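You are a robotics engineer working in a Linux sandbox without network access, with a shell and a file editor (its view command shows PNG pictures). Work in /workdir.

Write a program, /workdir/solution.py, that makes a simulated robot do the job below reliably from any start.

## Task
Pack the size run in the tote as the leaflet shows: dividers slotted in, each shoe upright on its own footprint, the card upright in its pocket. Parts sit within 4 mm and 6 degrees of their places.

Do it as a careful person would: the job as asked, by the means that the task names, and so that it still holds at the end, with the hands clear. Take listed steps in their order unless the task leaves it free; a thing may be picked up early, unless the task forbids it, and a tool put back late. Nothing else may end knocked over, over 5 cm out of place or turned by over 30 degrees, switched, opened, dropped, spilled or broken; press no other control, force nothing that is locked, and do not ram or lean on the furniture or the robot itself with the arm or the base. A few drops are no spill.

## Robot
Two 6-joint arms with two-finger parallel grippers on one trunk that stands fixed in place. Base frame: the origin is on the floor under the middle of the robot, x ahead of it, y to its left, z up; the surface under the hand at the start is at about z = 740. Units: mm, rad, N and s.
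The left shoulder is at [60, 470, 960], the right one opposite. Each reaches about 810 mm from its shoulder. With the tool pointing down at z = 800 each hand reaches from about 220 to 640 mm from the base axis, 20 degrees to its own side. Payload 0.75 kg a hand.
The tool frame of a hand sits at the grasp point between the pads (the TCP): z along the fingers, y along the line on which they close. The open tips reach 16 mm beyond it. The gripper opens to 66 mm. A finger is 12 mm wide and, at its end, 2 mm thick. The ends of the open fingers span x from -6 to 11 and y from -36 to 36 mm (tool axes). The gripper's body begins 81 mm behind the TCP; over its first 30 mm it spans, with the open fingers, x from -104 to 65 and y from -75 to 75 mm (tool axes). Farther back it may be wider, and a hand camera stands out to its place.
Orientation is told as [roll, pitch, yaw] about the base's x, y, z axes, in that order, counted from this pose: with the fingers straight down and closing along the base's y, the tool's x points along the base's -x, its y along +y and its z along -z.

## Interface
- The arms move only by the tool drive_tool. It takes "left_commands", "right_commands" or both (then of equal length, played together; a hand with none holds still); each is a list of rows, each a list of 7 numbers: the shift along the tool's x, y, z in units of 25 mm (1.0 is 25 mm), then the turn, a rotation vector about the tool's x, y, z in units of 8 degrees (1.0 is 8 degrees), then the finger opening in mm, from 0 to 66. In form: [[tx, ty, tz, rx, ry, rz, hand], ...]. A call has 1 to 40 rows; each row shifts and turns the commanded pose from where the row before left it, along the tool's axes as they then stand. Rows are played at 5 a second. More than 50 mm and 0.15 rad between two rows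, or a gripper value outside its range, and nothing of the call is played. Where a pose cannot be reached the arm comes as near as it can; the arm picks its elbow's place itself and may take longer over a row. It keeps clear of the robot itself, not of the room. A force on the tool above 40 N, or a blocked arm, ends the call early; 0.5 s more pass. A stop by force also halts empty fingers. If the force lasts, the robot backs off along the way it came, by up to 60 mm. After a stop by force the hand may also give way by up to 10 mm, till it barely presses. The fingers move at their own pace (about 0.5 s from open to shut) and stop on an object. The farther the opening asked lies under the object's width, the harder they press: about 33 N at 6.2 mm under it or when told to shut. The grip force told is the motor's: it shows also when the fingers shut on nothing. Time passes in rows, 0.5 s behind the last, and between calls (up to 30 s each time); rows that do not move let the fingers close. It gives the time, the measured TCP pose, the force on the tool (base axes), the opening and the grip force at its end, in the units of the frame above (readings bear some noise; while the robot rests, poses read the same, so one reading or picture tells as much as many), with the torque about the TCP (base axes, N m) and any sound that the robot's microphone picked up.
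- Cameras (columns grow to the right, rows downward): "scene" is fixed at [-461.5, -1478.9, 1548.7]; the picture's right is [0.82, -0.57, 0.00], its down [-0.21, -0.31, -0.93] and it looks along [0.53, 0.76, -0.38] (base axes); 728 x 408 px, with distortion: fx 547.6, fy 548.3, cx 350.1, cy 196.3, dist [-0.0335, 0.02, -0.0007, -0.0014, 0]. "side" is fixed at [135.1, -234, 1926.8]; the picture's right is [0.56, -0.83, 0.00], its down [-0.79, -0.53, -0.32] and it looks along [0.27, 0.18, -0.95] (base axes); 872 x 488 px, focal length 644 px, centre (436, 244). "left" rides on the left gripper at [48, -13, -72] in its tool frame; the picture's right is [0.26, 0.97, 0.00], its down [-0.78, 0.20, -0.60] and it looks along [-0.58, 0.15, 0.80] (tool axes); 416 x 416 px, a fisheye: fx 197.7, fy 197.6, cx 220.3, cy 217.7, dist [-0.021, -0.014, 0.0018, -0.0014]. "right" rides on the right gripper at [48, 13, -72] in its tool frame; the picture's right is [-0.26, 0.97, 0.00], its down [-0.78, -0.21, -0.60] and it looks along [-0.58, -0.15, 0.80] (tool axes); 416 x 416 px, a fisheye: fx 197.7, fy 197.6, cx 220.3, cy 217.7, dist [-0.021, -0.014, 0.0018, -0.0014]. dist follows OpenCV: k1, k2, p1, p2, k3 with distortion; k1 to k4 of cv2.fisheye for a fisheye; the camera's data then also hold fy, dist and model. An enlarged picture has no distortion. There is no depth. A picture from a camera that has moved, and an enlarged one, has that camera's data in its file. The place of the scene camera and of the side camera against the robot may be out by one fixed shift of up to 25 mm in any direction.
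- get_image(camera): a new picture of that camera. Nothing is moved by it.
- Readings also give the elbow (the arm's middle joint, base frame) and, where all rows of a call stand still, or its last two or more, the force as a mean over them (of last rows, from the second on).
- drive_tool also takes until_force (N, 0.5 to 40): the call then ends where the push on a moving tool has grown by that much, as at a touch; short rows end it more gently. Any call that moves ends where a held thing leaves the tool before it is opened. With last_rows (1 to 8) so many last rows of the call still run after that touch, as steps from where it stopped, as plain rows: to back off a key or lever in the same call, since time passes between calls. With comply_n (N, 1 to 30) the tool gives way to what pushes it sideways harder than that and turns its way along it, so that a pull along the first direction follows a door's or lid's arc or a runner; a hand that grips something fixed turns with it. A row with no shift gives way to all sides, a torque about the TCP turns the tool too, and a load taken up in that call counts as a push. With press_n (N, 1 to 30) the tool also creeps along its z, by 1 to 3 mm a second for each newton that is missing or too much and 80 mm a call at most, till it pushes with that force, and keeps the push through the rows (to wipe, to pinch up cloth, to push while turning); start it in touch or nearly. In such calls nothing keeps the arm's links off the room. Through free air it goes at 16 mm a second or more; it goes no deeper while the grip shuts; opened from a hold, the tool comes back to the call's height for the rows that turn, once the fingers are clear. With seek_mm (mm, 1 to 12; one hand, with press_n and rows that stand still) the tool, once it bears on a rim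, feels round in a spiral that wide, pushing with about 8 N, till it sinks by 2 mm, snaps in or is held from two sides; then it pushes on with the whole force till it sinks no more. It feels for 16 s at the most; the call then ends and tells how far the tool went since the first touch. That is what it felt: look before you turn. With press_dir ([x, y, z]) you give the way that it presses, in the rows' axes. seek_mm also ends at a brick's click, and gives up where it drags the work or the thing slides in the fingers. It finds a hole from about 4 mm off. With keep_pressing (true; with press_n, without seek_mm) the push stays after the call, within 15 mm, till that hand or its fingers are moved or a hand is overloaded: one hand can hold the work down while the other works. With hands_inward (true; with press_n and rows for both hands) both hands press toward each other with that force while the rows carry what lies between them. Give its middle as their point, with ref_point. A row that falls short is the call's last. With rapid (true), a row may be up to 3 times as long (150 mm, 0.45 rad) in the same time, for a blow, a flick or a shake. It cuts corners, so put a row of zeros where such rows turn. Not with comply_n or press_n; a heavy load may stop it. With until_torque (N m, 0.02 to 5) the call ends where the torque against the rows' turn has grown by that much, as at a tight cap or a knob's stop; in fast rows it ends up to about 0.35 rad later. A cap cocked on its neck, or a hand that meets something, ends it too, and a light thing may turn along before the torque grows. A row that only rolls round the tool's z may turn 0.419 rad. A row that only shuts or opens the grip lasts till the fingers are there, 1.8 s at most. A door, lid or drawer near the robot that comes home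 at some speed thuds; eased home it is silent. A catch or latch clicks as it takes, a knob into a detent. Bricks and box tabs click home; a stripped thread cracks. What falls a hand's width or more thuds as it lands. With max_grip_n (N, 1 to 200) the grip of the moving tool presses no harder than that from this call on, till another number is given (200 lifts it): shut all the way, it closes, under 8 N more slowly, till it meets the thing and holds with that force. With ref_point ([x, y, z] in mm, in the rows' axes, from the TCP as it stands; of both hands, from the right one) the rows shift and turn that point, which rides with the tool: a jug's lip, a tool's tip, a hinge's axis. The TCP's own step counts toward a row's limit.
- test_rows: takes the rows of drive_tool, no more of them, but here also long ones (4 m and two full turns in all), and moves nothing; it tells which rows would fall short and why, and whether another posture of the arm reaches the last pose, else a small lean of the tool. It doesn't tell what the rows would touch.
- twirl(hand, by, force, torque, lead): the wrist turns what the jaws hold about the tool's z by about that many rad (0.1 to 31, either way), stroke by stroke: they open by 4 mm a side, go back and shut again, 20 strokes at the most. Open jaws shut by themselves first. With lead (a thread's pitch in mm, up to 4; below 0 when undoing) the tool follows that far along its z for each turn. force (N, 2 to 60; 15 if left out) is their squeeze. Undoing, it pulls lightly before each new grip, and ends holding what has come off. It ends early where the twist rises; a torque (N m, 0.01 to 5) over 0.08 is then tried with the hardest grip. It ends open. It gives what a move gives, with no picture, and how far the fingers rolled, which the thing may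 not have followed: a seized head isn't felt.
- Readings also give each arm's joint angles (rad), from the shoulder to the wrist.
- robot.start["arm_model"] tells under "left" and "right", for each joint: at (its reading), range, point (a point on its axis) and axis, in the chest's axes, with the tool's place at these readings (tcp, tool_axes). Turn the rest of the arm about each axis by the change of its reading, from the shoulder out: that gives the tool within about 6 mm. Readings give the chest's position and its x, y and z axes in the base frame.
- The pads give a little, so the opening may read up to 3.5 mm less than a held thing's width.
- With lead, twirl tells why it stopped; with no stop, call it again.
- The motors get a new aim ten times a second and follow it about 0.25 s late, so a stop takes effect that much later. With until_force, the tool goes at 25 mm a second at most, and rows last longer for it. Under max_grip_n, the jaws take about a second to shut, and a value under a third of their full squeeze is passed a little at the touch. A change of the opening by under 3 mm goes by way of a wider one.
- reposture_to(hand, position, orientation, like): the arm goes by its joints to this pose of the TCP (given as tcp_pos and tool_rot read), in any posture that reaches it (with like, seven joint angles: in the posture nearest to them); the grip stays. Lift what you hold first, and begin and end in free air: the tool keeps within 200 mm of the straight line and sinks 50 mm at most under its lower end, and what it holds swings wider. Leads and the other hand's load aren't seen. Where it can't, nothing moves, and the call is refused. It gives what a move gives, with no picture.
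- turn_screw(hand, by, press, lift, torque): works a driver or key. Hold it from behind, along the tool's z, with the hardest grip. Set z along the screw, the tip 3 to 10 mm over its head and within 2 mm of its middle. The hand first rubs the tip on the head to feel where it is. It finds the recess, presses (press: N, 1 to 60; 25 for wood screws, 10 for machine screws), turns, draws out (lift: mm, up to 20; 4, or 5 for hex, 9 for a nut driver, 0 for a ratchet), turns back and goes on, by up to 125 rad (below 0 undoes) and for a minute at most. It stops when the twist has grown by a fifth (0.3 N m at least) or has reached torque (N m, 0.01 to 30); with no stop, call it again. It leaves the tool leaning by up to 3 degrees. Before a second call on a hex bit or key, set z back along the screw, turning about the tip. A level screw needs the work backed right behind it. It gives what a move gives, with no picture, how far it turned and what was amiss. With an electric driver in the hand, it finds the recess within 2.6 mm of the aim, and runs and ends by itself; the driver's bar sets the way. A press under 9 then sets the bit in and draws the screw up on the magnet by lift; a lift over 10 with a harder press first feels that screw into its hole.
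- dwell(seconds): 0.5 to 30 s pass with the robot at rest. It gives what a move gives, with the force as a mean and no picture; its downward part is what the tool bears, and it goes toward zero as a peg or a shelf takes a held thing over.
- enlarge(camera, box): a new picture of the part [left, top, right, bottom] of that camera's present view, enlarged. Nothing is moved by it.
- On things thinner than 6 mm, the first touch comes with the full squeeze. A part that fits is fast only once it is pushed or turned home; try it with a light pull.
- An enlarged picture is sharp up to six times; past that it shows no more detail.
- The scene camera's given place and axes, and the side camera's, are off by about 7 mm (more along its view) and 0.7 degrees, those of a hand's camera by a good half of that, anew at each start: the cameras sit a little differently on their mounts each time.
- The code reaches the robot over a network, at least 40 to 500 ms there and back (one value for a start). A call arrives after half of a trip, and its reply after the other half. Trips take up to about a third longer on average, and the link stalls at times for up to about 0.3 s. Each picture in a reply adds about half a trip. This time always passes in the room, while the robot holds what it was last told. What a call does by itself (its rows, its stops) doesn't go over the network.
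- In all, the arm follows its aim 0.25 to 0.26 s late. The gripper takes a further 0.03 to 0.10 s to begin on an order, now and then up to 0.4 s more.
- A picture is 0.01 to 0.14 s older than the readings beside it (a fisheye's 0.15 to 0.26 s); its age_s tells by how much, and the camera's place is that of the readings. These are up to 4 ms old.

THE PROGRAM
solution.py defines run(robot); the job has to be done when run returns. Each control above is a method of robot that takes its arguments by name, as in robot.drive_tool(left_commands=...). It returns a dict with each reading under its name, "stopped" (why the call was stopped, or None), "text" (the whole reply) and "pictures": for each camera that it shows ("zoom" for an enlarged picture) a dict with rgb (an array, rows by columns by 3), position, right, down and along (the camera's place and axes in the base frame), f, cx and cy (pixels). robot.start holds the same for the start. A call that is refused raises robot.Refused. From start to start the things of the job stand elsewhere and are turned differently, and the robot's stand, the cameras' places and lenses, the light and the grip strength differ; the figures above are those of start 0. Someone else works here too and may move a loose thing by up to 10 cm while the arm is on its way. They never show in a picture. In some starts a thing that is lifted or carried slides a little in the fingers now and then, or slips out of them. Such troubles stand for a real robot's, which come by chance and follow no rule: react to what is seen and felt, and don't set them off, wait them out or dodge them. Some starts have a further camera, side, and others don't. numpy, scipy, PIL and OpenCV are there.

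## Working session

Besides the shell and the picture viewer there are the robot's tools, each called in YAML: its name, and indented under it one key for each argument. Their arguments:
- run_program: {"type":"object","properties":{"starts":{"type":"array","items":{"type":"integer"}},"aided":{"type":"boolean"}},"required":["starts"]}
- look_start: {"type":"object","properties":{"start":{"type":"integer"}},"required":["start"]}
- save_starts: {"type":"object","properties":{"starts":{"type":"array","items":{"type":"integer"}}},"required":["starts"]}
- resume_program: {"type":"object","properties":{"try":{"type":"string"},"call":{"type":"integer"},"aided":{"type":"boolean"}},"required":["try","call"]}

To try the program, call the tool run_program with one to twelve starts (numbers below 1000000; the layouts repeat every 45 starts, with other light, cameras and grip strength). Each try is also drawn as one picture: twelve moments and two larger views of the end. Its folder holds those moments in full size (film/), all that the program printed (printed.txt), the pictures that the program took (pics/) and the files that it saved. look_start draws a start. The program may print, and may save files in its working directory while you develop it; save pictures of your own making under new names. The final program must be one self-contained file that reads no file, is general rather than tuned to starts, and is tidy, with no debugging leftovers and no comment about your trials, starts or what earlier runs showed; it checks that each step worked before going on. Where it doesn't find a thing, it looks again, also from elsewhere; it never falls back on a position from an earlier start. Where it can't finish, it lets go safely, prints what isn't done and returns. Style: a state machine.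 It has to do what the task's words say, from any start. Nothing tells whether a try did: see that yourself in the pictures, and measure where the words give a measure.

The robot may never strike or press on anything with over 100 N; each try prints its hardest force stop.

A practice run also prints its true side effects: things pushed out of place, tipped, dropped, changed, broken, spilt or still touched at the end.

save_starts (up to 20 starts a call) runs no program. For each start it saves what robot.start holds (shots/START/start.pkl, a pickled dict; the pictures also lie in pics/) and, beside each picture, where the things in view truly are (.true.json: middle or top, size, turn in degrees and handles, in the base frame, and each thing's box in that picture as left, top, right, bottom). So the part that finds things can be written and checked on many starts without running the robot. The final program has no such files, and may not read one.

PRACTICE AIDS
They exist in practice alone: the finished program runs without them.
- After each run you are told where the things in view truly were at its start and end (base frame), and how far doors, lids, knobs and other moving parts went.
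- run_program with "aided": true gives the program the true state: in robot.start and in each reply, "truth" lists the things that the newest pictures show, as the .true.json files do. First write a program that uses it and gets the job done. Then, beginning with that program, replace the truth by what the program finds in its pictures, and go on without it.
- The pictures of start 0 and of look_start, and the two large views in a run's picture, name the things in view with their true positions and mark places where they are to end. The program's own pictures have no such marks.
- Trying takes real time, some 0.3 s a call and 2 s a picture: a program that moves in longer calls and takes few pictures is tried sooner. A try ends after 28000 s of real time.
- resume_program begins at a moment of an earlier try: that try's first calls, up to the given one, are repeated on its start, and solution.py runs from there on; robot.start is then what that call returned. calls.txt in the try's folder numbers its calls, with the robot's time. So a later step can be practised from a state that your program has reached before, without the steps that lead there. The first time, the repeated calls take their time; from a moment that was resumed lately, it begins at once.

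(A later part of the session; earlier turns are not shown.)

```bash
cd /workdir && cat dev/build.sh; ls dev dev/src; for f in runs/033*/printed.txt; do echo $f; tail -5 $f | cut -c1-200; done
```

```text
#!/bin/bash
# build.sh [extra.py] : development build with logging;  build.sh final : without LOG lines
cd /workdir
if [ "$1" = final ]; then cat dev/src/*.py | grep -v '^ *\(LOG\|SAVE\)(' | sed -e :a -e '/^\n*$/{$d;N;ba' -e '}' > solution.py
else cat dev/src/*.py $1 dev/log.py > solution.py; fi
python3 -m py_compile solution.py && wc -l solution.py
dev:
L.sh
R.sh
armfit.py
ba0.py
ba1.py
base0.py
build.sh
dbg.py
e1.py
e2.py
e3.py
ed.py
err.py
ev.py
fin.py
foot.py
grip.py
log.py
marg.py
mont.py
rect.py
resume.txt
sag.py
shoedata.py
shoefit.py
shoewrite.py
show.py
sm.sh
src
t1.py
t10.py
t11.py
t12.py
t13.py
t14.py
t15.py
t16.py
t17.py
t18.py
t19.py
t2.py
t20.py
t21.py
t22.py
t23.py
t24.py
t25.py
t26.py
t27.py
t3.py
t30.py
t31.py
t32.py
t33.py
t34.py
t35.py
t36.py
t37.py
t38.py
t4.py
t5.py
t6.py
t7.py
t8.py
t9.py
tr.py
truecam.py
v1
v2
v3
v4
x1.py
x2.py
x3.py
x_drop.py
x_exp.py
x_look.py
x_res.py

dev/src:
10_geom.py
20_mesh.py
30_parts.py
35_shoe.py
40_vision.py
50_arm.py
60_bench.py
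70_plan.py
80_job.py
runs/033_start24/printed.txt
The tote is packed.
runs/033_start27/printed.txt
The tote is packed.
runs/033_start48/printed.txt
The tote is packed.
runs/033_start50/printed.txt
The tote is packed.
runs/033_start52/printed.txt
The tote is packed.
runs/033_start56/printed.txt
The tote is packed.
runs/033_start58/printed.txt
The tote is packed.
runs/033_start67/printed.txt
The tote is packed.
```

```bash
cd /workdir; grep -n -E "second look|final| miss |pink" runs/033_start50/log.txt | cut -c1-200 | tail -70
```

```text
1125:1250 1932s == release right pink shoe 
1126:1254 1938s == check right pink shoe 
1130:1257 1939s   check right pink shoe 0.85 216 [-1.12  0.76  0.21  0.    0.21 -0.41] est [-87.8  39.7  35.4] -0.2 0.2 true [-87.5  40.   35. ] 0.0 0 [v177]
1131:1257 1939s   miss 0.34 True 
1132:1257 1939s == plan right pink shoe 
1133:1257 1939s == inspect right pink shoe 
1139:1271 1968s   check left pink shoe 0.83 159 [-1.02  0.81  0.25 -0.02  0.1   0.56] est [-88.  119.2  35.4] 1.1 0.2 true [-86.5 120.   35. ] 0.0 0 [v178]
1140:1271 1968s   final left pink shoe False 0.22 
1141:1271 1968s   check right pink shoe 0.77 166 [-0.7   0.54  0.38  0.01  0.07  0.46] est [-88.7  39.6  35.8] 0.2 0.3 true [-87.5  40.   35. ] 0.0 0 [v179]
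1142:1271 1968s   final right pink shoe False 0.56 
1144:1271 1968s   final left yellow shoe False 0.31 
1146:1271 1968s   final right yellow shoe False 0.38 
1148:1271 1968s   final left green shoe False 0.43 
1150:1271 1968s   final right green shoe False 0.25 
1152:1271 1968s   final left red shoe False 0.14 
1154:1271 1968s   final right red shoe False 0.49 
1156:1271 1968s   final card False 0 
1161:1281 1996s   check left pink shoe 0.78 264 [ 1.05 -0.12  0.27  0.03  0.01 -0.53] est [-87.4 120.4  35.7] 0.7 0.2 true [-86.5 120.   35. ] 0.0 0 [v187]
1162:1281 1996s   second look left pink shoe True 0.07 
1167:1291 2018s   check right pink shoe 0.67 218 [-1.53  1.04  0.16  0.02 -0.03  0.18] est [-90.8  41.2  36. ] 0.6 0.3 true [-87.5  40.   35. ] 0.0 0 [v188]
1168:1291 2018s   second look right pink shoe False 1.02 
1174:1300 2040s   second look left yellow shoe True 0.31 
1180:1309 2056s   second look right yellow shoe True 0.42 
1186:1319 2079s   second look left green shoe True 0.24 
1192:1329 2110s   second look right green shoe True 0.28 
1198:1338 2136s   second look left red shoe True 0.27 
1204:1347 2159s   second look right red shoe True 0.43 
1210:1356 2179s   second look card True 0 
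1211:1356 2179s == plan right pink shoe 
1212:1356 2179s plan 0 right pink shoe [right at [-17.   0.  39.] pitch 0 roll 0 flip 0 w 40/40/48 -> [-87.  40.   4.] [0. 0. 0.] ] 
1213:1356 2179s == pick right pink shoe 
1215:1359 2191s   refit right pink shoe 0.86 107 [ 2.32 -1.53 -0.94 -0.11  0.19  0.07] est [-88.1  40.5  35. ] 0.5 0.4 true [-87.5  40.   35. ] 0.0 0 [v196]
1216:1362 2196s   refit right pink shoe 0.85 137 [-0.26 -0.08 -0.18  0.01 -0.16 -0.26] est [-88.5  40.4  34.8] 0.3 0.3 true [-87.5  40.   35. ] 0.0 0 [v197]
1225:1372 2207s == carry right pink shoe 
1226:1374 2209s == set_down right pink shoe 
1230:1378 2215s   load right pink shoe 0.92 320 [ 2.08  1.39  0.64  0.11 -0.39 -0.37] est [-85.9  41.2 124.9] -0.3 0.7 true [-86.5  40.  124. ] 0.0 1 [v198]
1243:1390 2231s   load right pink shoe 0.85 218 [-1.9  -1.54 -1.22 -0.42  0.22  0.24] est [-88.7  38.   48.5] 0.5 0.6 true [-88.5  39.   49. ] 0.0 0 [v199]
1256:1402 2248s == release right pink shoe 
1257:1406 2254s == check right pink shoe 
1261:1409 2255s   check right pink shoe 0.89 233 [ 1.34 -0.29  0.13  0.05  0.05 -0.22] est [-84.9  38.7  35.3] -0.0 0.1 true [-85.5  39.   35. ] 0.0 0 [v200]
1262:1409 2255s   miss 0.34 True 
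1263:1409 2255s == plan right pink shoe 
1264:1409 2255s == inspect right pink shoe 
1270:1423 2284s   check left pink shoe 0.91 174 [-1.1  -0.03 -0.03 -0.04  0.07  0.27] est [-88.6 119.2  35.7] 0.8 0.3 true [-86.5 120.   35. ] 0.0 0 [v201]
1271:1423 2284s   final left pink shoe False 0.24 
1272:1423 2284s   check right pink shoe 0.86 190 [-0.5   0.17  0.02  0.03  0.04 -0.05] est [-86.8  38.3  35.4] -0.1 0.1 true [-85.5  39.   35. ] 0.0 0 [v202]
1273:1423 2284s   final right pink shoe False 0.21 
1275:1423 2284s   final left yellow shoe False 0.3 
1277:1423 2284s   final right yellow shoe False 0.42 
1279:1423 2284s   final left green shoe False 0.41 
1281:1423 2284s   final right green shoe False 0.25 
1283:1423 2284s   final left red shoe False 0.26 
1285:1423 2284s   final right red shoe False 0.44 
1287:1423 2284s   final card False 0 
1292:1433 2311s   check left pink shoe 0.82 275 [ 1.02  0.01  0.17  0.    0.08 -0.44] est [-87.8 120.2  35.8] 0.7 0.4 true [-86.5 120.   35. ] 0.0 0 [v210]
1293:1433 2311s   second look left pink shoe True 0.07 
1298:1443 2336s   check right pink shoe 0.69 212 [-1.79  1.19  0.21  0.02 -0.01  0.19] est [-88.6  39.8  35.6] 0.2 0.1 true [-85.5  39.   35. ] 0.0 0 [v211]
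1299:1443 2336s   second look right pink shoe True 0.36 
1305:1452 2359s   second look left yellow shoe True 0.3 
1311:1461 2375s   second look right yellow shoe True 0.38 
1317:1471 2400s   second look left green shoe True 0.22 
1323:1481 2430s   second look right green shoe True 0.27 
1329:1490 2456s   second look left red shoe True 0.24 
1335:1499 2480s   second look right red shoe True 0.41 
1341:1508 2502s   second look card True 0 
1342:1508 2502s   final right divider True 0.61 
1343:1508 2502s   final middle divider True 0.8 
1344:1508 2502s   final left divider True 0.85 
1345:1508 2502s   final cross divider True 0.84 
1346:1508 2502s == finish right pink shoe 
```

```bash
cd /workdir; cat dev/src/80_job.py
```

```text
# ---------------------------------------------------------------- the job

PATIENCE = 24                               # plans and troubles in a row that bring no part to its place
WELL_PLACED, DOUBTFUL, JUST_PLACED = 0.5, 0.7, 0.88         # shares of the error that the task allows
# Rounds of views of the table, each view a target and a slant: beside the tote, then everywhere.
SWEEPS = [
    [((x, y * side, 0), (-0.15, 0)) for side in (-1, 1) for x, y in ((-70, 290), (70, 290), (70, 490), (-70, 490))],
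    [((x, y * side, 0), (-0.3, -0.3 * side)) for side in (1, -1) for y in (90, 380, 600) for x in (-130, 130)]]


class Job:
    """The state machine. Each state is a method that returns the next one, or raises Trouble."""

    def __init__(self, robot):
        self.bench = Bench(robot)
        self.stands = rack, card_stand = [Body(RACK), Body(CARD_STAND)]
        across = turn_z(-90 * DEG)
        self.dividers = [
            Board(f"{name} divider", LONG_DIVIDER, BROWN, shift(0, side * CELL_WIDTH, FLOOR), 18, rack, side - 0.5)
            for name, side in (("right", -1), ("middle", 0), ("left", 1))
        ] + [Board("cross divider", CROSS_DIVIDER, WHITE, shift(z=FLOOR) @ across, 16, rack, 1.5)]
        self.shoes = [Shoe(index) for index in range(8)]
        pocket = shift(-HALF_LENGTH - 1.8, 0, POCKET_FLOOR) @ across
        self.card = Board("card", SIZE_CARD, CARD, pocket, 10, card_stand, 0)
        self.parts = self.dividers + self.shoes + [self.card]
        self.bench.things += self.stands + self.parts
        self.leg = self.focus = None
        self.calibrated, self.surveyed, self.unsorted = False, False, []
        self.patience, self.progress = PATIENCE, 0

    def run(self):
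        state = self.begin
        while state:
            LOG('==', state.__name__, self.leg and self.leg.part.name)
            try:
                state = state()
            except Exception as trouble:        # a refused call or a failed fit is a trouble like any other
                LOG('TROUBLE', trouble, '' if isinstance(trouble, Trouble) else traceback.format_exc())
                print(f"{state.__name__}: {trouble}")
                self.patience -= 1
                state = self.recover if self.patience > 0 else self.finish

    # helpers

    @property
    def waiting(self):
        return [part for part in self.parts if not part.packed]

    @property
    def goal(self):
        return self.bench.tote.pose @ self.leg.goal

    def group(self, thing):
        """The thing, with the stand that it is in and all else that is in that stand."""
        stand = thing if thing in self.stands else thing.stand
        others = [stand] + [part for part in self.parts if part.stand is stand] if stand else []
        return [thing] + [other for other in others if other is not thing]

    def forget(self, thing):
        self.focus = thing.lost_at = thing.middle
        for body in self.group(thing):
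            body.pose = None

    def fit_resting(self, thing, views):
        group = self.group(thing)
        fallen = thing in self.shoes and thing.fallen
        sigma, pivot = (spread(4, 3), thing.middle) if fallen else (ON_TABLE, thing.pose[:3, 3])
        return refine(views, group, self.bench.standing(*group), sigma, shift(*pivot))

    def refit(self, part, view):
        """Brings the pose of a waiting part up to date; returns by how much it changed."""
        fit = self.fit_resting(part, [view])
        LOG('  refit', part.name, round(fit.quality, 2), fit.matched, fit.vector / spread(1, 1), TRUE(self, part, fit.pose), view=view, bodies=moved(self.group(part), fit.pose), others=self.bench.standing(*self.group(part)))
        if fit.quality < 0.33:
            self.forget(part)
            raise Trouble(f"the {part.name} is not where it was")
        change = apart(part.pose, fit.pose)
        move(self.group(part), fit.pose)
        return change

    def review(self, views, things):
        """Checks the poses of waiting things against the views; returns whether all of them are still there."""
        for thing in things:
            near = best_views(views, thing.middle, 1)
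            fit = self.fit_resting(thing, near) if near else None
            if fit and fit.expected > 50:
                LOG('  review', getattr(thing, 'name', 'stand'), round(fit.quality, 2), fit.expected, fit.vector / spread(1, 1))
                if fit.quality < 0.28:
                    self.forget(thing)
                elif fit.quality > 0.55 and (apart(thing.pose, fit.pose) > (8, 6)).any():
                    move(self.group(thing), fit.pose)
        return all(thing.pose is not None for thing in things)

    def loose_things(self):
        return self.stands + [part for part in self.waiting if part.stand is None]

    def seek(self, thing, views):
        """Searches the views for a stand with its boards, or for a part on its own."""
        group = self.group(thing)
        model = [Body(body.mesh, np.eye(4) if body is thing else body.slot) for body in group]
        fit = find(views, model, self.bench.standing(), BROWN if thing in self.stands else thing.material)
        for body, copy in zip(group, moved(model, fit.pose) if fit else []):
            body.pose = copy.pose
        if self.surveyed and thing in self.shoes and not (fit and fit.quality > 0.72 and fit.matched > 45):
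            self.seek_fallen(thing, views)

    def seek_fallen(self, shoe, views):
        """Looks closely at the patches of a shoe's colour, and searches there for the shoe in any attitude."""
        known = self.bench.standing(shoe)
        spots = list(unexplained(views, shoe.material, known, 14, [30, 65, 100])[:4])
        if shoe.lost_at is not None:
            close = [np.linalg.norm((spot - shoe.lost_at)[:2]) < 200 for spot in spots]
            spots = [spots[index] for index in np.argsort(np.logical_not(close), kind="stable")]
            spots.insert(min(sum(close), 1), np.r_[shoe.lost_at[:2], 50])
        for spot in spots[:3]:
            near = self.bench.close_views(spot)
            if len(near) < 2:
                continue
            self.bench.tie(near, known)
            fit = find_fallen(near, shoe.mesh, known, spot)
            if fit.quality > 0.55 and fit.matched > 100 and not taken(Body(shoe.mesh, fit.pose), known):
                upright = shift(z=FLOOR * self.bench.in_tote(fit.pose)) @ level(fit.pose)
                shoe.pose = fit.pose if tumbled(fit.pose) else upright
                LOG('  lies', shoe.name, round(fit.quality, 2), shoe.fallen, TRUE(self, shoe, shoe.pose))
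                return

    def measure_load(self, arm, sigma):
        """Measures with both cameras how the hand holds its load; returns by how much that has changed."""
        held, others = arm.carried(), self.bench.standing()
        beneath = held[0].points[:, None] * (1, 1, 0) + lattice((-40, 40), [0])
        views = self.bench.look_with_both(arm, np.vstack([held[0].points, *beneath]))
        pivot = frame(held[0].pose[:3, :3], (arm.tool @ inverse(FINGERTIPS))[:3, 3])
        fit = refine(views, held, others, sigma, pivot)
        if fit.quality < 0.6:
            rough = refine(views[1:], held, others, spread(8, 10), pivot)
            afresh = refine(views, moved(held, rough.pose), others, spread(3, 3), pivot)
            fit = afresh if afresh.closeness > fit.closeness else fit
        LOG('  load', arm.load.name, round(fit.quality, 2), fit.matched, fit.vector / spread(1, 1), TRUE(self, arm.load, fit.pose), views=views, bodies=[Body(arm.load.mesh, fit.pose), self.bench.tote], others=others)
        if fit.quality < 0.4 or fit.matched < 15:
            arm.slipped = arm.gap < 0.1
            raise Unseen(f"the {arm.load.name} is not to be seen in the hand")
        arm.hold = inverse(arm.tool) @ fit.pose
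        return apart(held[0].pose, fit.pose)

    def measure_placed(self, part, views):
        """Measures a part that was put down; returns how far it is from its place."""
        fit = refine(views, [part], self.bench.standing(), part.play)
        LOG('  check', part.name, round(fit.quality, 2), fit.matched, fit.vector / spread(1, 1), TRUE(self, part, fit.pose), views=views, bodies=[Body(part.mesh, fit.pose)], others=self.bench.standing(part))
        if fit.quality < 0.4:
            part.packed = False
            self.forget(part)
            raise Trouble(f"the {part.name} is not where it was put")
        part.pose = fit.pose
        return part.error(self.bench.tote)

    def hover(self):
        """Brings the load over its goal."""
        arm = self.leg.arm
        tool = self.goal @ inverse(arm.hold)
        tool = shift(z=CRUISE + 5 - min(apply(self.goal, arm.load.mesh.points)[:, 2].min(), self.lowest(tool))) @ tool
        self.bench.travel(arm, [arm.nearest(shift(z=more) @ tool) for more in (12, 30, 60)])
        arm.slide(tool)

    def watch(self):
        """Lets the other arm look on, from another side at each try, and measures the load."""
        arm, watcher = self.leg.arm, self.bench.other(self.leg.arm)
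        directions = np.array([(-0.1, watcher.sign, 0.9), (-0.6, 0.6 * watcher.sign, 1), (-1, 0.4 * watcher.sign, 1)])
        index = -1 - self.leg.tries if arm.load.mesh in (CROSS_DIVIDER, SIZE_CARD) else self.leg.tries
        self.bench.face(watcher, arm.carried()[0].middle - 30 * UP, directions[index % 3], [280, 340, 420])
        self.measure_load(arm, spread((3, 2, 3), (3, 4, 2)))

    def lowest(self, tool):
        return apply(tool, hand_cloud(self.leg.opening))[:, 2].min()

    # states

    def begin(self):
        for arm in self.bench.arms:
            arm.take_command()
        return self.calibrate

    def calibrate(self):
        for arm in self.bench.arms[::-1]:
            self.bench.calibrate(arm)
        self.bench.confirm(self.bench.arms[1])
        self.calibrated = True
        return self.survey

    def survey(self):
        """Finds the things whose place is not known: first near the last trouble, then all over the table."""
        near = [] if self.focus is None else [[(self.focus * (1, 1, 0), (slant, 0)) for slant in (-0.15, -0.7)]]
        self.focus, views = None, []
        for stations in near + SWEEPS:
            fresh = self.bench.views_of(stations, [252 + self.bench.headroom])
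            views += fresh
            LOG('survey', views=fresh)
            self.review(fresh, [thing for thing in self.loose_things() if thing.pose is not None])
            self.unsorted += [pair for pair in zip(self.shoes[::2], self.shoes[1::2])
                              if pair not in self.unsorted and all(shoe.pose is None for shoe in pair)]
            for thing in self.loose_things():
                if thing.pose is None:
                    self.seek(thing, views)
            if all(part.pose is not None for part in self.waiting):
                break
        if self.waiting and self.waiting[0].pose is None:
            self.patience -= PATIENCE // 3
            raise Trouble(f"the {self.waiting[0].name} is not to be found")
        return self.tell_feet

    def tell_feet(self):
        """Looks closely at each pair to tell its left shoe from its right."""
        for pair in [pair for pair in self.unsorted if all(shoe.pose is not None for shoe in pair)]:
            votes = []
            for shoe, twin in (pair, pair[::-1]):
                view = self.bench.view_of(shoe.middle, UP, [230, 280], shoe.points)
                self.refit(shoe, view)
                own, mirrored = (Fit([view], [Body(mesh, shoe.pose)], self.bench.standing(shoe), ON_TABLE, (1.5, 1))
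                                 for mesh in (shoe.mesh, twin.mesh))
                votes.append(own.closeness - mirrored.closeness)
            LOG('feet', np.array(votes))
            if sum(votes) < 0:
                pair[0].pose, pair[1].pose = pair[1].pose, pair[0].pose
            self.unsorted.remove(pair)
        return self.plan

    def plan(self):
        SAVE(self)
        waiting, self.surveyed, self.bench.headroom = self.waiting, True, CRUISE
        if len(self.parts) - len(waiting) > self.progress:
            self.patience, self.progress = PATIENCE, len(self.parts) - len(waiting)
        self.patience -= 1
        if self.patience < 0:
            return self.finish
        if not waiting:
            return self.inspect
        if waiting[0].pose is None:
            return self.survey
        self.leg = next_leg(self.bench, waiting)
        if self.leg is None:
            waiting[0].packed = waiting[0].error(self.bench.tote) < JUST_PLACED
            if not waiting[0].packed:
                self.forget(waiting[0])
            raise Trouble(f"there is no way to move the {waiting[0].name}")
        LOG('plan 0', self.leg.part.name, DESCRIBE(self.leg))
        return self.pick

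    def pick(self):
        bench, part, arm, grasp = self.bench, self.leg.part, self.leg.arm, self.leg.grasp.pose
        self.focus = part.pose[:3, 3]
        lift = max(CRUISE + 4, part.points[:, 2].max() + 12) - self.lowest(part.pose @ grasp)
        bench.park(bench.other(arm))
        bench.travel(arm, [arm.nearest(shift(z=lift + more) @ part.pose @ grasp) for more in (45, 10, 70)], OPEN)
        view = bench.look(arm)
        if apart(part.pose, bench.tote.pose)[0] < 260:
            bench.follow_tote([view], bench.standing())
        change = self.refit(part, view)
        if not self.review([view], [thing for thing in self.loose_things() if thing.pose is not None
                                    and thing not in self.group(part) and apart(thing.pose, part.pose)[0] < 160]):
            return self.survey
        if (change > (12, 8)).any():
            return self.plan
        arm.slide(shift(z=lift) @ part.pose @ grasp)
        if (self.refit(part, bench.look(arm)) > (5, 4)).any():
            return self.plan
        tool = part.pose @ grasp
        arm.slide(shift(z=lift - 5) @ aslant(tool, lift), opening=self.leg.opening)
        arm.lower(tool, 10, 2.5, slack=8 if part.fallen else 4.5)
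        arm.settle(tool, 1.2)
        arm.seize(part, part.pose, self.leg.grasp)
        self.leg.source, part.stand = None if part.fallen else (part.pose, part.stand), None
        arm.rise(CRUISE)
        return self.hand_over if self.leg.taker else self.carry

    def hand_over(self):
        bench, part, giver, leg = self.bench, self.leg.part, self.leg.arm, self.leg.taker
        taker = leg.arm
        bench.park(taker)
        bench.travel(giver, [giver.nearest(self.goal @ inverse(giver.hold))])
        bench.face(taker, giver.carried()[0].middle, np.array([-1, 0.3 * taker.sign, 0.8]), [280, 340])
        self.measure_load(giver, spread((3, 2, 3), (2, 4, 1.5)))
        tool = giver.tool @ giver.hold @ leg.grasp.pose
        bench.travel(taker, [taker.nearest(tool @ BACK_OFF)], leg.opening)
        try:
            taker.slide(tool @ shift(z=-25))
            taker.slide(tool)
            taker.settle(tool, 1.0)
            taker.seize(part, giver.tool @ giver.hold, leg.grasp)
            giver.load, self.leg = None, leg
        finally:
            empty = giver if taker.load else taker
            empty.grip(leg.opening)
            empty.slide(empty.tool @ BACK_OFF)
        return self.carry

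    def carry(self):
        self.bench.park(self.bench.other(self.leg.arm))
        self.hover()
        if isinstance(self.leg.part, Board):
            return self.set_down if self.leg.stand else self.insert
        return self.set_down if self.bench.in_tote(self.goal) else self.lay_aside

    def insert(self):
        """Slots a board in corner first. The card also feels its way along the tote's wall."""
        arm, part = self.leg.arm, self.leg.part
        mouth, wall = (POCKET_TOP, self.bench.tote.pose[:3, 0]) if part is self.card else (RIM, np.zeros(3))

        def tool(along, height, tilt=12.0, press=0.0):
            """With the low corner at this height and the other one tilt higher."""
            tilted = shift(part.half + along) @ turn_y(tilt / 2 / part.half) @ shift(-part.half)
            return shift(*wall * press + UP * (height - self.goal[2, 3])) @ self.goal @ tilted @ inverse(arm.hold)

        self.watch()
        arm.slide(tool(-3, RIM + 12, press=-4))
        arm.lower(tool(-3, RIM + 5, press=-4), 10)
        self.measure_load(arm, spread(1.5, 1.0))
        arm.lower(tool(-3, mouth + 3, press=-4), 6, 2.0)
        arm.settle(tool(-3, mouth + 3, press=2), 1.2)
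        arm.lower(tool(-3, mouth - 5, press=2), 6, 2.0)
        arm.ease_to(tool(1.2, mouth - 5, press=2), 0)
        arm.ease_to(tool(1.2, mouth - 6, 0, press=2), 0)
        LOG('  level', arm.force, TRUE(self, part, arm.tool @ arm.hold))
        for height in (mouth - 17, self.goal[2, 3] + 20, self.goal[2, 3] + 2):
            arm.lower(tool(0, height, 0, press=1), 7, 2.0, slack=np.inf)
            if self.measure_load(arm, spread((1.5, 1.5, 3), (1, 2, 1)))[1] * DEG * part.half > 4:
                break       # it rubs on a wall and turns in the fingers; let go, it slides home
        if apply(arm.tool, arm.foot)[:, 2].max() > mouth - 3:
            raise Trouble(f"the {part.name} has not gone into its slots")
        return self.release

    def set_down(self):
        arm = self.leg.arm
        self.watch()
        arm.lower(shift(z=22 if self.leg.stand else 14) @ self.goal @ inverse(arm.hold), 10, 4.0)
        self.measure_load(arm, spread(2, 1.5))
        tool = self.goal @ inverse(arm.hold)
        arm.lower(shift(z=5) @ tool, 10, 2.0, slack=5)
        arm.settle(tool, 0.9)
        arm.lower(tool, 6, slack=10)
        return self.release

    def lay_aside(self):
        """Puts a shoe on the table, from where it will be taken anew."""
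        with contextlib.suppress(NoWay, Unseen):
            self.watch()
        tool = self.goal @ inverse(self.leg.arm.hold)
        self.leg.arm.lower(tool if self.lowest(tool) > 2 else self.goal @ self.leg.grasp.held, 9, slack=15)
        return self.release

    def release(self):
        arm, part = self.leg.arm, self.leg.part
        if not arm.feels():
            raise Trouble(f"the {part.name} has slipped from the fingers")
        part.pose, part.stand, self.focus = self.goal, self.leg.stand, self.goal[:3, 3]
        if self.bench.in_tote(part.pose):
            part.pose[2, 3] = part.place[2, 3]
        arm.let_go()
        arm.rise(CRUISE + 30)
        arm.grip(OPEN)
        if part.fallen:
            self.forget(part)
            return self.survey
        return self.check

    def check(self):
        """Measures the part that was let go. Unless it is well within its place, it will be taken again."""
        arm, part = self.leg.arm, self.leg.part
        if not self.bench.in_tote(part.pose):
            self.refit(part, self.bench.look(arm))
            return self.plan
        views = self.bench.look_with_both(arm, np.vstack([part.points - 40, part.points + 40]))
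        error = self.measure_placed(part, views)
        part.packed = error < min(WELL_PLACED + 0.1 * part.placings, JUST_PLACED)
        part.placings += 1
        if part.packed and isinstance(part, Board):
            part.pose = self.goal
        LOG('  miss', round(error, 2), part.packed)
        return self.plan

    def inspect(self):
        """Looks over the packed tote once more, from both sides, and closely at what seems out of place."""
        bench, views = self.bench, []
        for arm in bench.arms:
            bench.park(bench.other(arm))
            for x, slant in ((-110, -0.6), (70, -0.1)):
                bench.face(arm, apply(bench.tote.pose, (x, 70 * arm.sign, 30)), np.array([slant, 0, 1]), [230, 280])
                views.append(bench.look(arm))
        bench.tie(views, bench.standing())
        for part in self.shoes + [self.card]:
            part.packed = self.measure_placed(part, best_views(views, part.middle, 3)) < DOUBTFUL
            LOG('  final', part.name, part.packed, round(part.error(bench.tote), 2))
        for part in self.waiting:
            near = bench.close_views(part.middle) or views
            bench.tie(near, bench.standing())
            part.packed = self.measure_placed(part, near) < JUST_PLACED
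            LOG('  second look', part.name, part.packed, round(part.error(bench.tote), 2))
        if self.waiting:
            return self.plan
        for part in self.dividers:
            part.packed = Fit(views, [part], bench.standing(), part.play, (3, 2)).quality > 0.3
            LOG('  final', part.name, part.packed, round(Fit(views, [part], bench.standing(), part.play, (3, 2)).quality, 2))
        return self.finish

    def recover(self):
        """Brings both hands into free air after a trouble, and finds the state to go on from."""
        bench = self.bench
        for arm in bench.arms:
            if arm.load and not arm.feels():
                arm.load.pose = arm.tool @ arm.hold
                self.forget(arm.load)
                arm.load, bench.headroom = None, 2 * CRUISE     # it may lie on top of anything
        for arm in bench.arms:
            if not arm.load and not arm.opening:
                arm.let_go()
            arm.rise(bench.headroom)
        if not self.calibrated:
            return self.calibrate
        if bench.tote_lost:
            bench.regain_tote(min(bench.arms, key=lambda arm: bool(arm.load)))
        leg = self.leg
        if not any(arm.load for arm in bench.arms):
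            if leg and leg.part.pose is not None:
                leg.part.failures.append(leg)
            self.leg = None
            return self.survey
        leg.tries += 1
        if leg.source and leg.tries > (1 if isinstance(leg.part, Shoe) else 5):
            return self.turn_back
        return self.hand_over if leg.taker else self.carry

    def turn_back(self):
        """Makes the place from which the part was taken its goal."""
        leg = self.leg
        leg.goal, leg.stand = inverse(self.bench.tote.pose) @ leg.source[0], leg.source[1]
        leg.taker = leg.source = None
        leg.part.failures.append(leg)
        return self.carry

    def finish(self):
        """Lays down what a hand may still hold, draws both arms back and reports."""
        for arm in self.bench.arms:
                if arm.load:
                    arm.lower(shift(z=-arm.carried()[0].points[:, 2].min()) @ arm.tool, 8)
                arm.let_go()
                arm.rise(CRUISE + 30)
                self.bench.park(arm)
        print("Not packed: " + ", ".join(part.name for part in self.waiting) if self.waiting else "The tote is packed.")


def run(robot):
    Job(robot).run()
```

```bash
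cd /workdir; dev/build.sh final; awk 'length>120' solution.py | head; python3 /tmp/unused.py; grep -n -E "LOG|SAVE|open\(|pickle|truth|TRUE|trial|start [0-9]" solution.py | head; sed -n 1,80p solution.py
```

```text
2059 solution.py
undefined set()
"""Packs the size run as the leaflet shows: three long dividers, the cross divider, eight shoes, the card.

Everything is measured with the two hand cameras, by fitting models of the parts to the pictures. The tote
serves as the calibration target for both arms. Lengths are in mm and angles in rad; poses are 4 x 4 matrices
in the frame of the tote as it was first seen, with the table at z = 0.

The state machine is the class Job, at the end:

    begin > calibrate > survey > tell_feet > plan
    plan > pick > (hand_over) > carry > insert | set_down | lay_aside > release > check > plan
    plan > inspect > finish
    any trouble > recover > survey | carry | turn_back, or finish when nothing helps
"""
import contextlib
import functools
import itertools

import cv2
import numpy as np
from numpy.linalg import inv as inverse
from scipy.interpolate import CubicSpline
from scipy.optimize import least_squares
from scipy.spatial import cKDTree
from scipy.spatial.transform import Rotation

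DEG = np.pi / 180


class Trouble(Exception):
    """A step did not work."""


class NoWay(Trouble):
    """An arm finds no free way; nothing has moved."""


class Unseen(Trouble):
    """The cameras do not find a load in its hand."""


# ---------------------------------------------------------------- poses

def frame(rotation=np.eye(3), position=(0, 0, 0)):
    pose = np.eye(4)
    pose[:3, :3], pose[:3, 3] = rotation, position
    return pose


def shift(x=0.0, y=0.0, z=0.0):
    return frame(position=(x, y, z))


def turn_x(angle):
    c, s = np.cos(angle), np.sin(angle)
    return np.array([[1, 0, 0, 0], [0, c, -s, 0], [0, s, c, 0], [0, 0, 0, 1]])


def turn_y(angle):
    c, s = np.cos(angle), np.sin(angle)
    return np.array([[c, 0, s, 0], [0, 1, 0, 0], [-s, 0, c, 0], [0, 0, 0, 1]])


def turn_z(angle):
    c, s = np.cos(angle), np.sin(angle)
    return np.array([[c, -s, 0, 0], [s, c, 0, 0], [0, 0, 1, 0], [0, 0, 0, 1]])


def from_vector(vector):
    """The pose given by a shift and a rotation vector."""
    return frame(cv2.Rodrigues(np.array(vector[3:6], float))[0], vector[:3])


def to_vector(pose):
    return np.r_[pose[:3, 3], Rotation.from_matrix(pose[:3, :3]).as_rotvec()]


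def apply(pose, points):
    return np.asarray(points, float) @ pose[:3, :3].T + pose[:3, 3]
```

run_program:
  starts: [32,33,34,35,36,37,38,39,40,41,42,43]

```text
start 32: the program ran to its end; ended at 1534 s after 1060 calls; force stops 0; side effects: none; picture: runs/034_start32/film.png
truly, at the start (base frame, mm): brown divider middle [558.0, 167.0, 776.0], turned -2.0 degrees; brown divider middle [560.0, 203.0, 776.0], turned -2.0 degrees; brown divider middle [561.0, 239.0, 776.0], turned -2.0 degrees; white divider middle [563.0, 275.0, 776.0], turned -2.0 degrees; pink shoe middle [375.0, -410.0, 771.0], turned -103.0 degrees; pink shoe middle [591.0, -270.0, 771.0], turned 86.0 degrees; yellow shoe middle [379.0, 465.0, 773.0], turned -103.0 degrees; yellow shoe middle [651.0, -535.0, 773.0], turned 175.0 degrees; green shoe middle [406.0, -289.0, 775.0], turned -85.0 degrees; green shoe middle [591.0, -374.0, 775.0], turned 82.0 degrees; red shoe middle [459.0, -530.0, 778.0], turned -98.0 degrees; red shoe middle [662.0, 442.0, 777.0], turned -36.0 degrees; size run card middle [325.0, 209.0, 776.0], turned -106.0 degrees; grooved tote middle [491.0, -50.0, 776.0], turned -90.0 degrees; shoe strap middle [414.0, -289.0, 793.0], turned to -0.0 degrees (shut 0.0, open 110.0); card stand middle [324.0, 210.0, 751.0], turned -106.0 degrees
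truly, at the end (base frame, mm): brown divider middle [493.0, -132.0, 774.0], turned 180.0 degrees; brown divider middle [493.0, -50.0, 774.0], turned 0.0 degrees; brown divider middle [494.0, 29.0, 774.0], turned 0.0 degrees; white divider middle [493.0, -51.0, 774.0], turned -90.0 degrees; pink shoe middle [406.0, 71.0, 775.0], turned -90.0 degrees; pink shoe middle [407.0, -9.0, 775.0], turned -91.0 degrees; yellow shoe middle [405.0, -91.0, 777.0], turned -90.0 degrees; yellow shoe middle [406.0, -172.0, 777.0], turned -90.0 degrees; green shoe middle [580.0, 70.0, 779.0], turned -90.0 degrees; green shoe middle [578.0, -13.0, 779.0], turned -91.0 degrees; red shoe middle [578.0, -90.0, 781.0], turned -90.0 degrees; red shoe middle [578.0, -173.0, 781.0], turned -90.0 degrees; size run card middle [317.0, -51.0, 800.0], turned 90.0 degrees; shoe strap middle [413.0, -173.0, 794.0], turned to -0.0 degrees (shut 0.0, open 110.0); card stand middle [325.0, 210.0, 751.0], turned -105.0 degrees; shoe strap middle [586.0, -173.0, 800.0], turned to -0.0 degrees (shut 0.0, open 110.0)
truly, parts that move: shoe strap turns from 0 (shut) to 110 (open) degrees: -0 at the start, -0 to -0 on the way, -0 at the end; shoe strap turns from 0 (shut) to 110 (open) degrees: -0 at the start, -0 to -0 on the way, -0 at the end; shoe strap turns from 0 (shut) to 110 (open) degrees: -0 at the start, -0 to -0 on the way, -0 at the end; shoe strap turns from 0 (shut) to 110 (open) degrees: -0 at the start, -0 to -0 on the way, -0 at the end; shoe strap turns from 0 (shut) to 110 (open) degrees: -0 at the start, -0 to -0 on the way, -0 at the end; shoe strap turns from 0 (shut) to 110 (open) degrees: -0 at the start, -0 to -0 on the way, -0 at the end; shoe strap turns from 0 (shut) to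 110 (open) degrees: -0 at the start, -0 to -0 on the way, -0 at the end; shoe strap turns from 0 (shut) to 110 (open) degrees: -0 at the start, -0 to -0 on the way, -0 at the end
The tote is packed.

start 33: the program ran to its end; ended at 1765 s after 1002 calls; force stops 0; side effects: none; picture: runs/034_start33/film.png
truly, at the start (base frame, mm): brown divider middle [496.0, 119.0, 776.0], turned -2.0 degrees; brown divider middle [497.0, 155.0, 776.0], turned -2.0 degrees; brown divider middle [499.0, 191.0, 776.0], turned -2.0 degrees; white divider middle [500.0, 227.0, 776.0], turned -2.0 degrees; pink shoe middle [265.0, -462.0, 771.0], turned 93.0 degrees; pink shoe middle [471.0, -319.0, 771.0], turned 81.0 degrees; yellow shoe middle [296.0, 308.0, 773.0], turned 96.0 degrees; yellow shoe middle [526.0, -580.0, 773.0], turned 167.0 degrees; green shoe middle [294.0, -322.0, 775.0], turned -92.0 degrees; green shoe middle [455.0, -438.0, 775.0], turned 88.0 degrees; red shoe middle [341.0, -572.0, 778.0], turned 97.0 degrees; red shoe middle [508.0, 371.0, 777.0], turned -115.0 degrees; size run card middle [234.0, 163.0, 776.0], turned -106.0 degrees; shoe strap middle [289.0, 307.0, 790.0], turned to -0.0 degrees (shut 0.0, open 110.0); grooved tote middle [391.0, -100.0, 776.0], turned -90.0 degrees; card stand middle [232.0, 164.0, 751.0], turned -106.0 degrees
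truly, at the end (base frame, mm): brown divider middle [395.0, -182.0, 774.0], turned 180.0 degrees; brown divider middle [395.0, -100.0, 774.0], turned 180.0 degrees; brown divider middle [395.0, -19.0, 774.0], turned 0.0 degrees; white divider middle [394.0, -100.0, 774.0], turned -90.0 degrees; pink shoe middle [309.0, 21.0, 775.0], turned -90.0 degrees; pink shoe middle [308.0, -60.0, 775.0], turned -90.0 degrees; yellow shoe middle [307.0, -141.0, 777.0], turned -90.0 degrees; yellow shoe middle [307.0, -222.0, 777.0], turned -90.0 degrees; green shoe middle [479.0, 20.0, 779.0], turned -90.0 degrees; green shoe middle [480.0, -61.0, 779.0], turned -90.0 degrees; red shoe middle [481.0, -139.0, 781.0], turned -90.0 degrees; red shoe middle [480.0, -222.0, 781.0], turned -90.0 degrees; size run card middle [218.0, -100.0, 800.0], turned 90.0 degrees; shoe strap middle [315.0, -223.0, 794.0], turned to -0.0 degrees (shut 0.0, open 110.0); shoe strap middle [489.0, -222.0, 800.0], turned to -0.0 degrees (shut 0.0, open 110.0); shoe strap middle [315.0, -141.0, 794.0], turned to -0.0 degrees (shut 0.0, open 110.0)
truly, parts that move: shoe strap turns from 0 (shut) to 110 (open) degrees: -0 at the start, -0 to -0 on the way, -0 at the end; shoe strap turns from 0 (shut) to 110 (open) degrees: -0 at the start, -0 to -0 on the way, -0 at the end; shoe strap turns from 0 (shut) to 110 (open) degrees: -0 at the start, -0 to -0 on the way, -0 at the end; shoe strap turns from 0 (shut) to 110 (open) degrees: -0 at the start, -0 to -0 on the way, -0 at the end; shoe strap turns from 0 (shut) to 110 (open) degrees: -0 at the start, -0 to -0 on the way, -0 at the end; shoe strap turns from 0 (shut) to 110 (open) degrees: -0 at the start, -0 to -0 on the way, -0 at the end;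 shoe strap turns from 0 (shut) to 110 (open) degrees: -0 at the start, -0 to -0 on the way, -0 at the end; shoe strap turns from 0 (shut) to 110 (open) degrees: -0 at the start, -0 to -0 on the way, -0 at the end
The tote is packed.

start 34: the program ran to its end; ended at 1583 s after 997 calls; force stops 0; side effects: none; picture: runs/034_start34/film.png
truly, at the start (base frame, mm): brown divider middle [462.0, 264.0, 776.0], turned -3.0 degrees; brown divider middle [465.0, 300.0, 776.0], turned -3.0 degrees; brown divider middle [467.0, 336.0, 776.0], turned -3.0 degrees; white divider middle [469.0, 372.0, 776.0], turned -3.0 degrees; pink shoe middle [286.0, -274.0, 771.0], turned -85.0 degrees; pink shoe middle [457.0, -188.0, 771.0], turned -78.0 degrees; yellow shoe middle [285.0, 484.0, 773.0], turned -57.0 degrees; yellow shoe middle [468.0, -470.0, 773.0], turned 17.0 degrees; green shoe middle [273.0, -191.0, 775.0], turned -88.0 degrees; green shoe middle [506.0, -295.0, 775.0], turned 82.0 degrees; red shoe middle [292.0, -377.0, 778.0], turned 78.0 degrees; red shoe middle [446.0, 515.0, 777.0], turned -167.0 degrees; size run card middle [223.0, 302.0, 776.0], turned -106.0 degrees; grooved tote middle [391.0, 50.0, 776.0], turned -90.0 degrees; shoe strap middle [291.0, 488.0, 790.0], turned to -0.0 degrees (shut 0.0, open 110.0); shoe strap middle [281.0, -190.0, 793.0], turned to -0.0 degrees (shut 0.0, open 110.0)
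truly, at the end (base frame, mm): brown divider middle [394.0, -32.0, 774.0], turned 0.0 degrees; brown divider middle [394.0, 47.0, 774.0], turned 0.0 degrees; brown divider middle [395.0, 128.0, 774.0], turned 0.0 degrees; white divider middle [394.0, 48.0, 774.0], turned 90.0 degrees; pink shoe middle [306.0, 169.0, 775.0], turned -90.0 degrees; pink shoe middle [306.0, 89.0, 775.0], turned -90.0 degrees; yellow shoe middle [308.0, 8.0, 777.0], turned -90.0 degrees; yellow shoe middle [307.0, -75.0, 777.0], turned -89.0 degrees; green shoe middle [480.0, 168.0, 779.0], turned -90.0 degrees; green shoe middle [480.0, 88.0, 779.0], turned -90.0 degrees; red shoe middle [481.0, 7.0, 781.0], turned -90.0 degrees; red shoe middle [481.0, -72.0, 781.0], turned -89.0 degrees; size run card middle [218.0, 47.0, 800.0], turned -90.0 degrees; divider stand middle [465.0, 319.0, 752.0], turned -93.0 degrees; card stand middle [221.0, 303.0, 751.0], turned -105.0 degrees; shoe strap middle [313.0, 169.0, 790.0], turned to -0.0 degrees (shut 0.0, open 110.0)
truly, parts that move: shoe strap turns from 0 (shut) to 110 (open) degrees: -0 at the start, -0 to -0 on the way, -0 at the end; shoe strap turns from 0 (shut) to 110 (open) degrees: -0 at the start, -0 to -0 on the way, -0 at the end; shoe strap turns from 0 (shut) to 110 (open) degrees: -0 at the start, -0 to -0 on the way, -0 at the end; shoe strap turns from 0 (shut) to 110 (open) degrees: -0 at the start, -0 to -0 on the way, -0 at the end; shoe strap turns from 0 (shut) to 110 (open) degrees: -0 at the start, -0 to -0 on the way, -0 at the end; shoe strap turns from 0 (shut) to 110 (open) degrees: -0 at the start, -0 to -0 on the way, -0 at the end; shoe strap turns from 0 (shut) to 110 (open) degrees: -0 at the start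, -0 to -0 on the way, -0 at the end; shoe strap turns from 0 (shut) to 110 (open) degrees: -0 at the start, -0 to -0 on the way, -0 at the end
pick: the right red shoe is not where it was
The tote is packed.

start 35: the program ran to its end; ended at 1567 s after 1130 calls; force stops 0; side effects: none; picture: runs/034_start35/film.png
truly, at the start (base frame, mm): brown divider middle [521.0, 236.0, 776.0], turned 5.0 degrees; brown divider middle [518.0, 272.0, 776.0], turned 5.0 degrees; brown divider middle [515.0, 308.0, 776.0], turned 5.0 degrees; white divider middle [512.0, 344.0, 776.0], turned 5.0 degrees; pink shoe middle [335.0, -315.0, 771.0], turned -86.0 degrees; pink shoe middle [315.0, -530.0, 771.0], turned 99.0 degrees; yellow shoe middle [298.0, 492.0, 773.0], turned 178.0 degrees; yellow shoe middle [557.0, -494.0, 773.0], turned 91.0 degrees; green shoe middle [311.0, -225.0, 775.0], turned -99.0 degrees; green shoe middle [527.0, -321.0, 775.0], turned 125.0 degrees; red shoe middle [346.0, -415.0, 778.0], turned 92.0 degrees; red shoe middle [547.0, 481.0, 777.0], turned 179.0 degrees; size run card middle [284.0, 228.0, 776.0], turned -110.0 degrees; shoe strap middle [298.0, 485.0, 790.0], turned to -0.0 degrees (shut 0.0, open 110.0); grooved tote middle [441.0, 0.0, 776.0], turned -90.0 degrees; shoe strap middle [547.0, 473.0, 796.0], turned to -0.0 degrees (shut 0.0, open 110.0)
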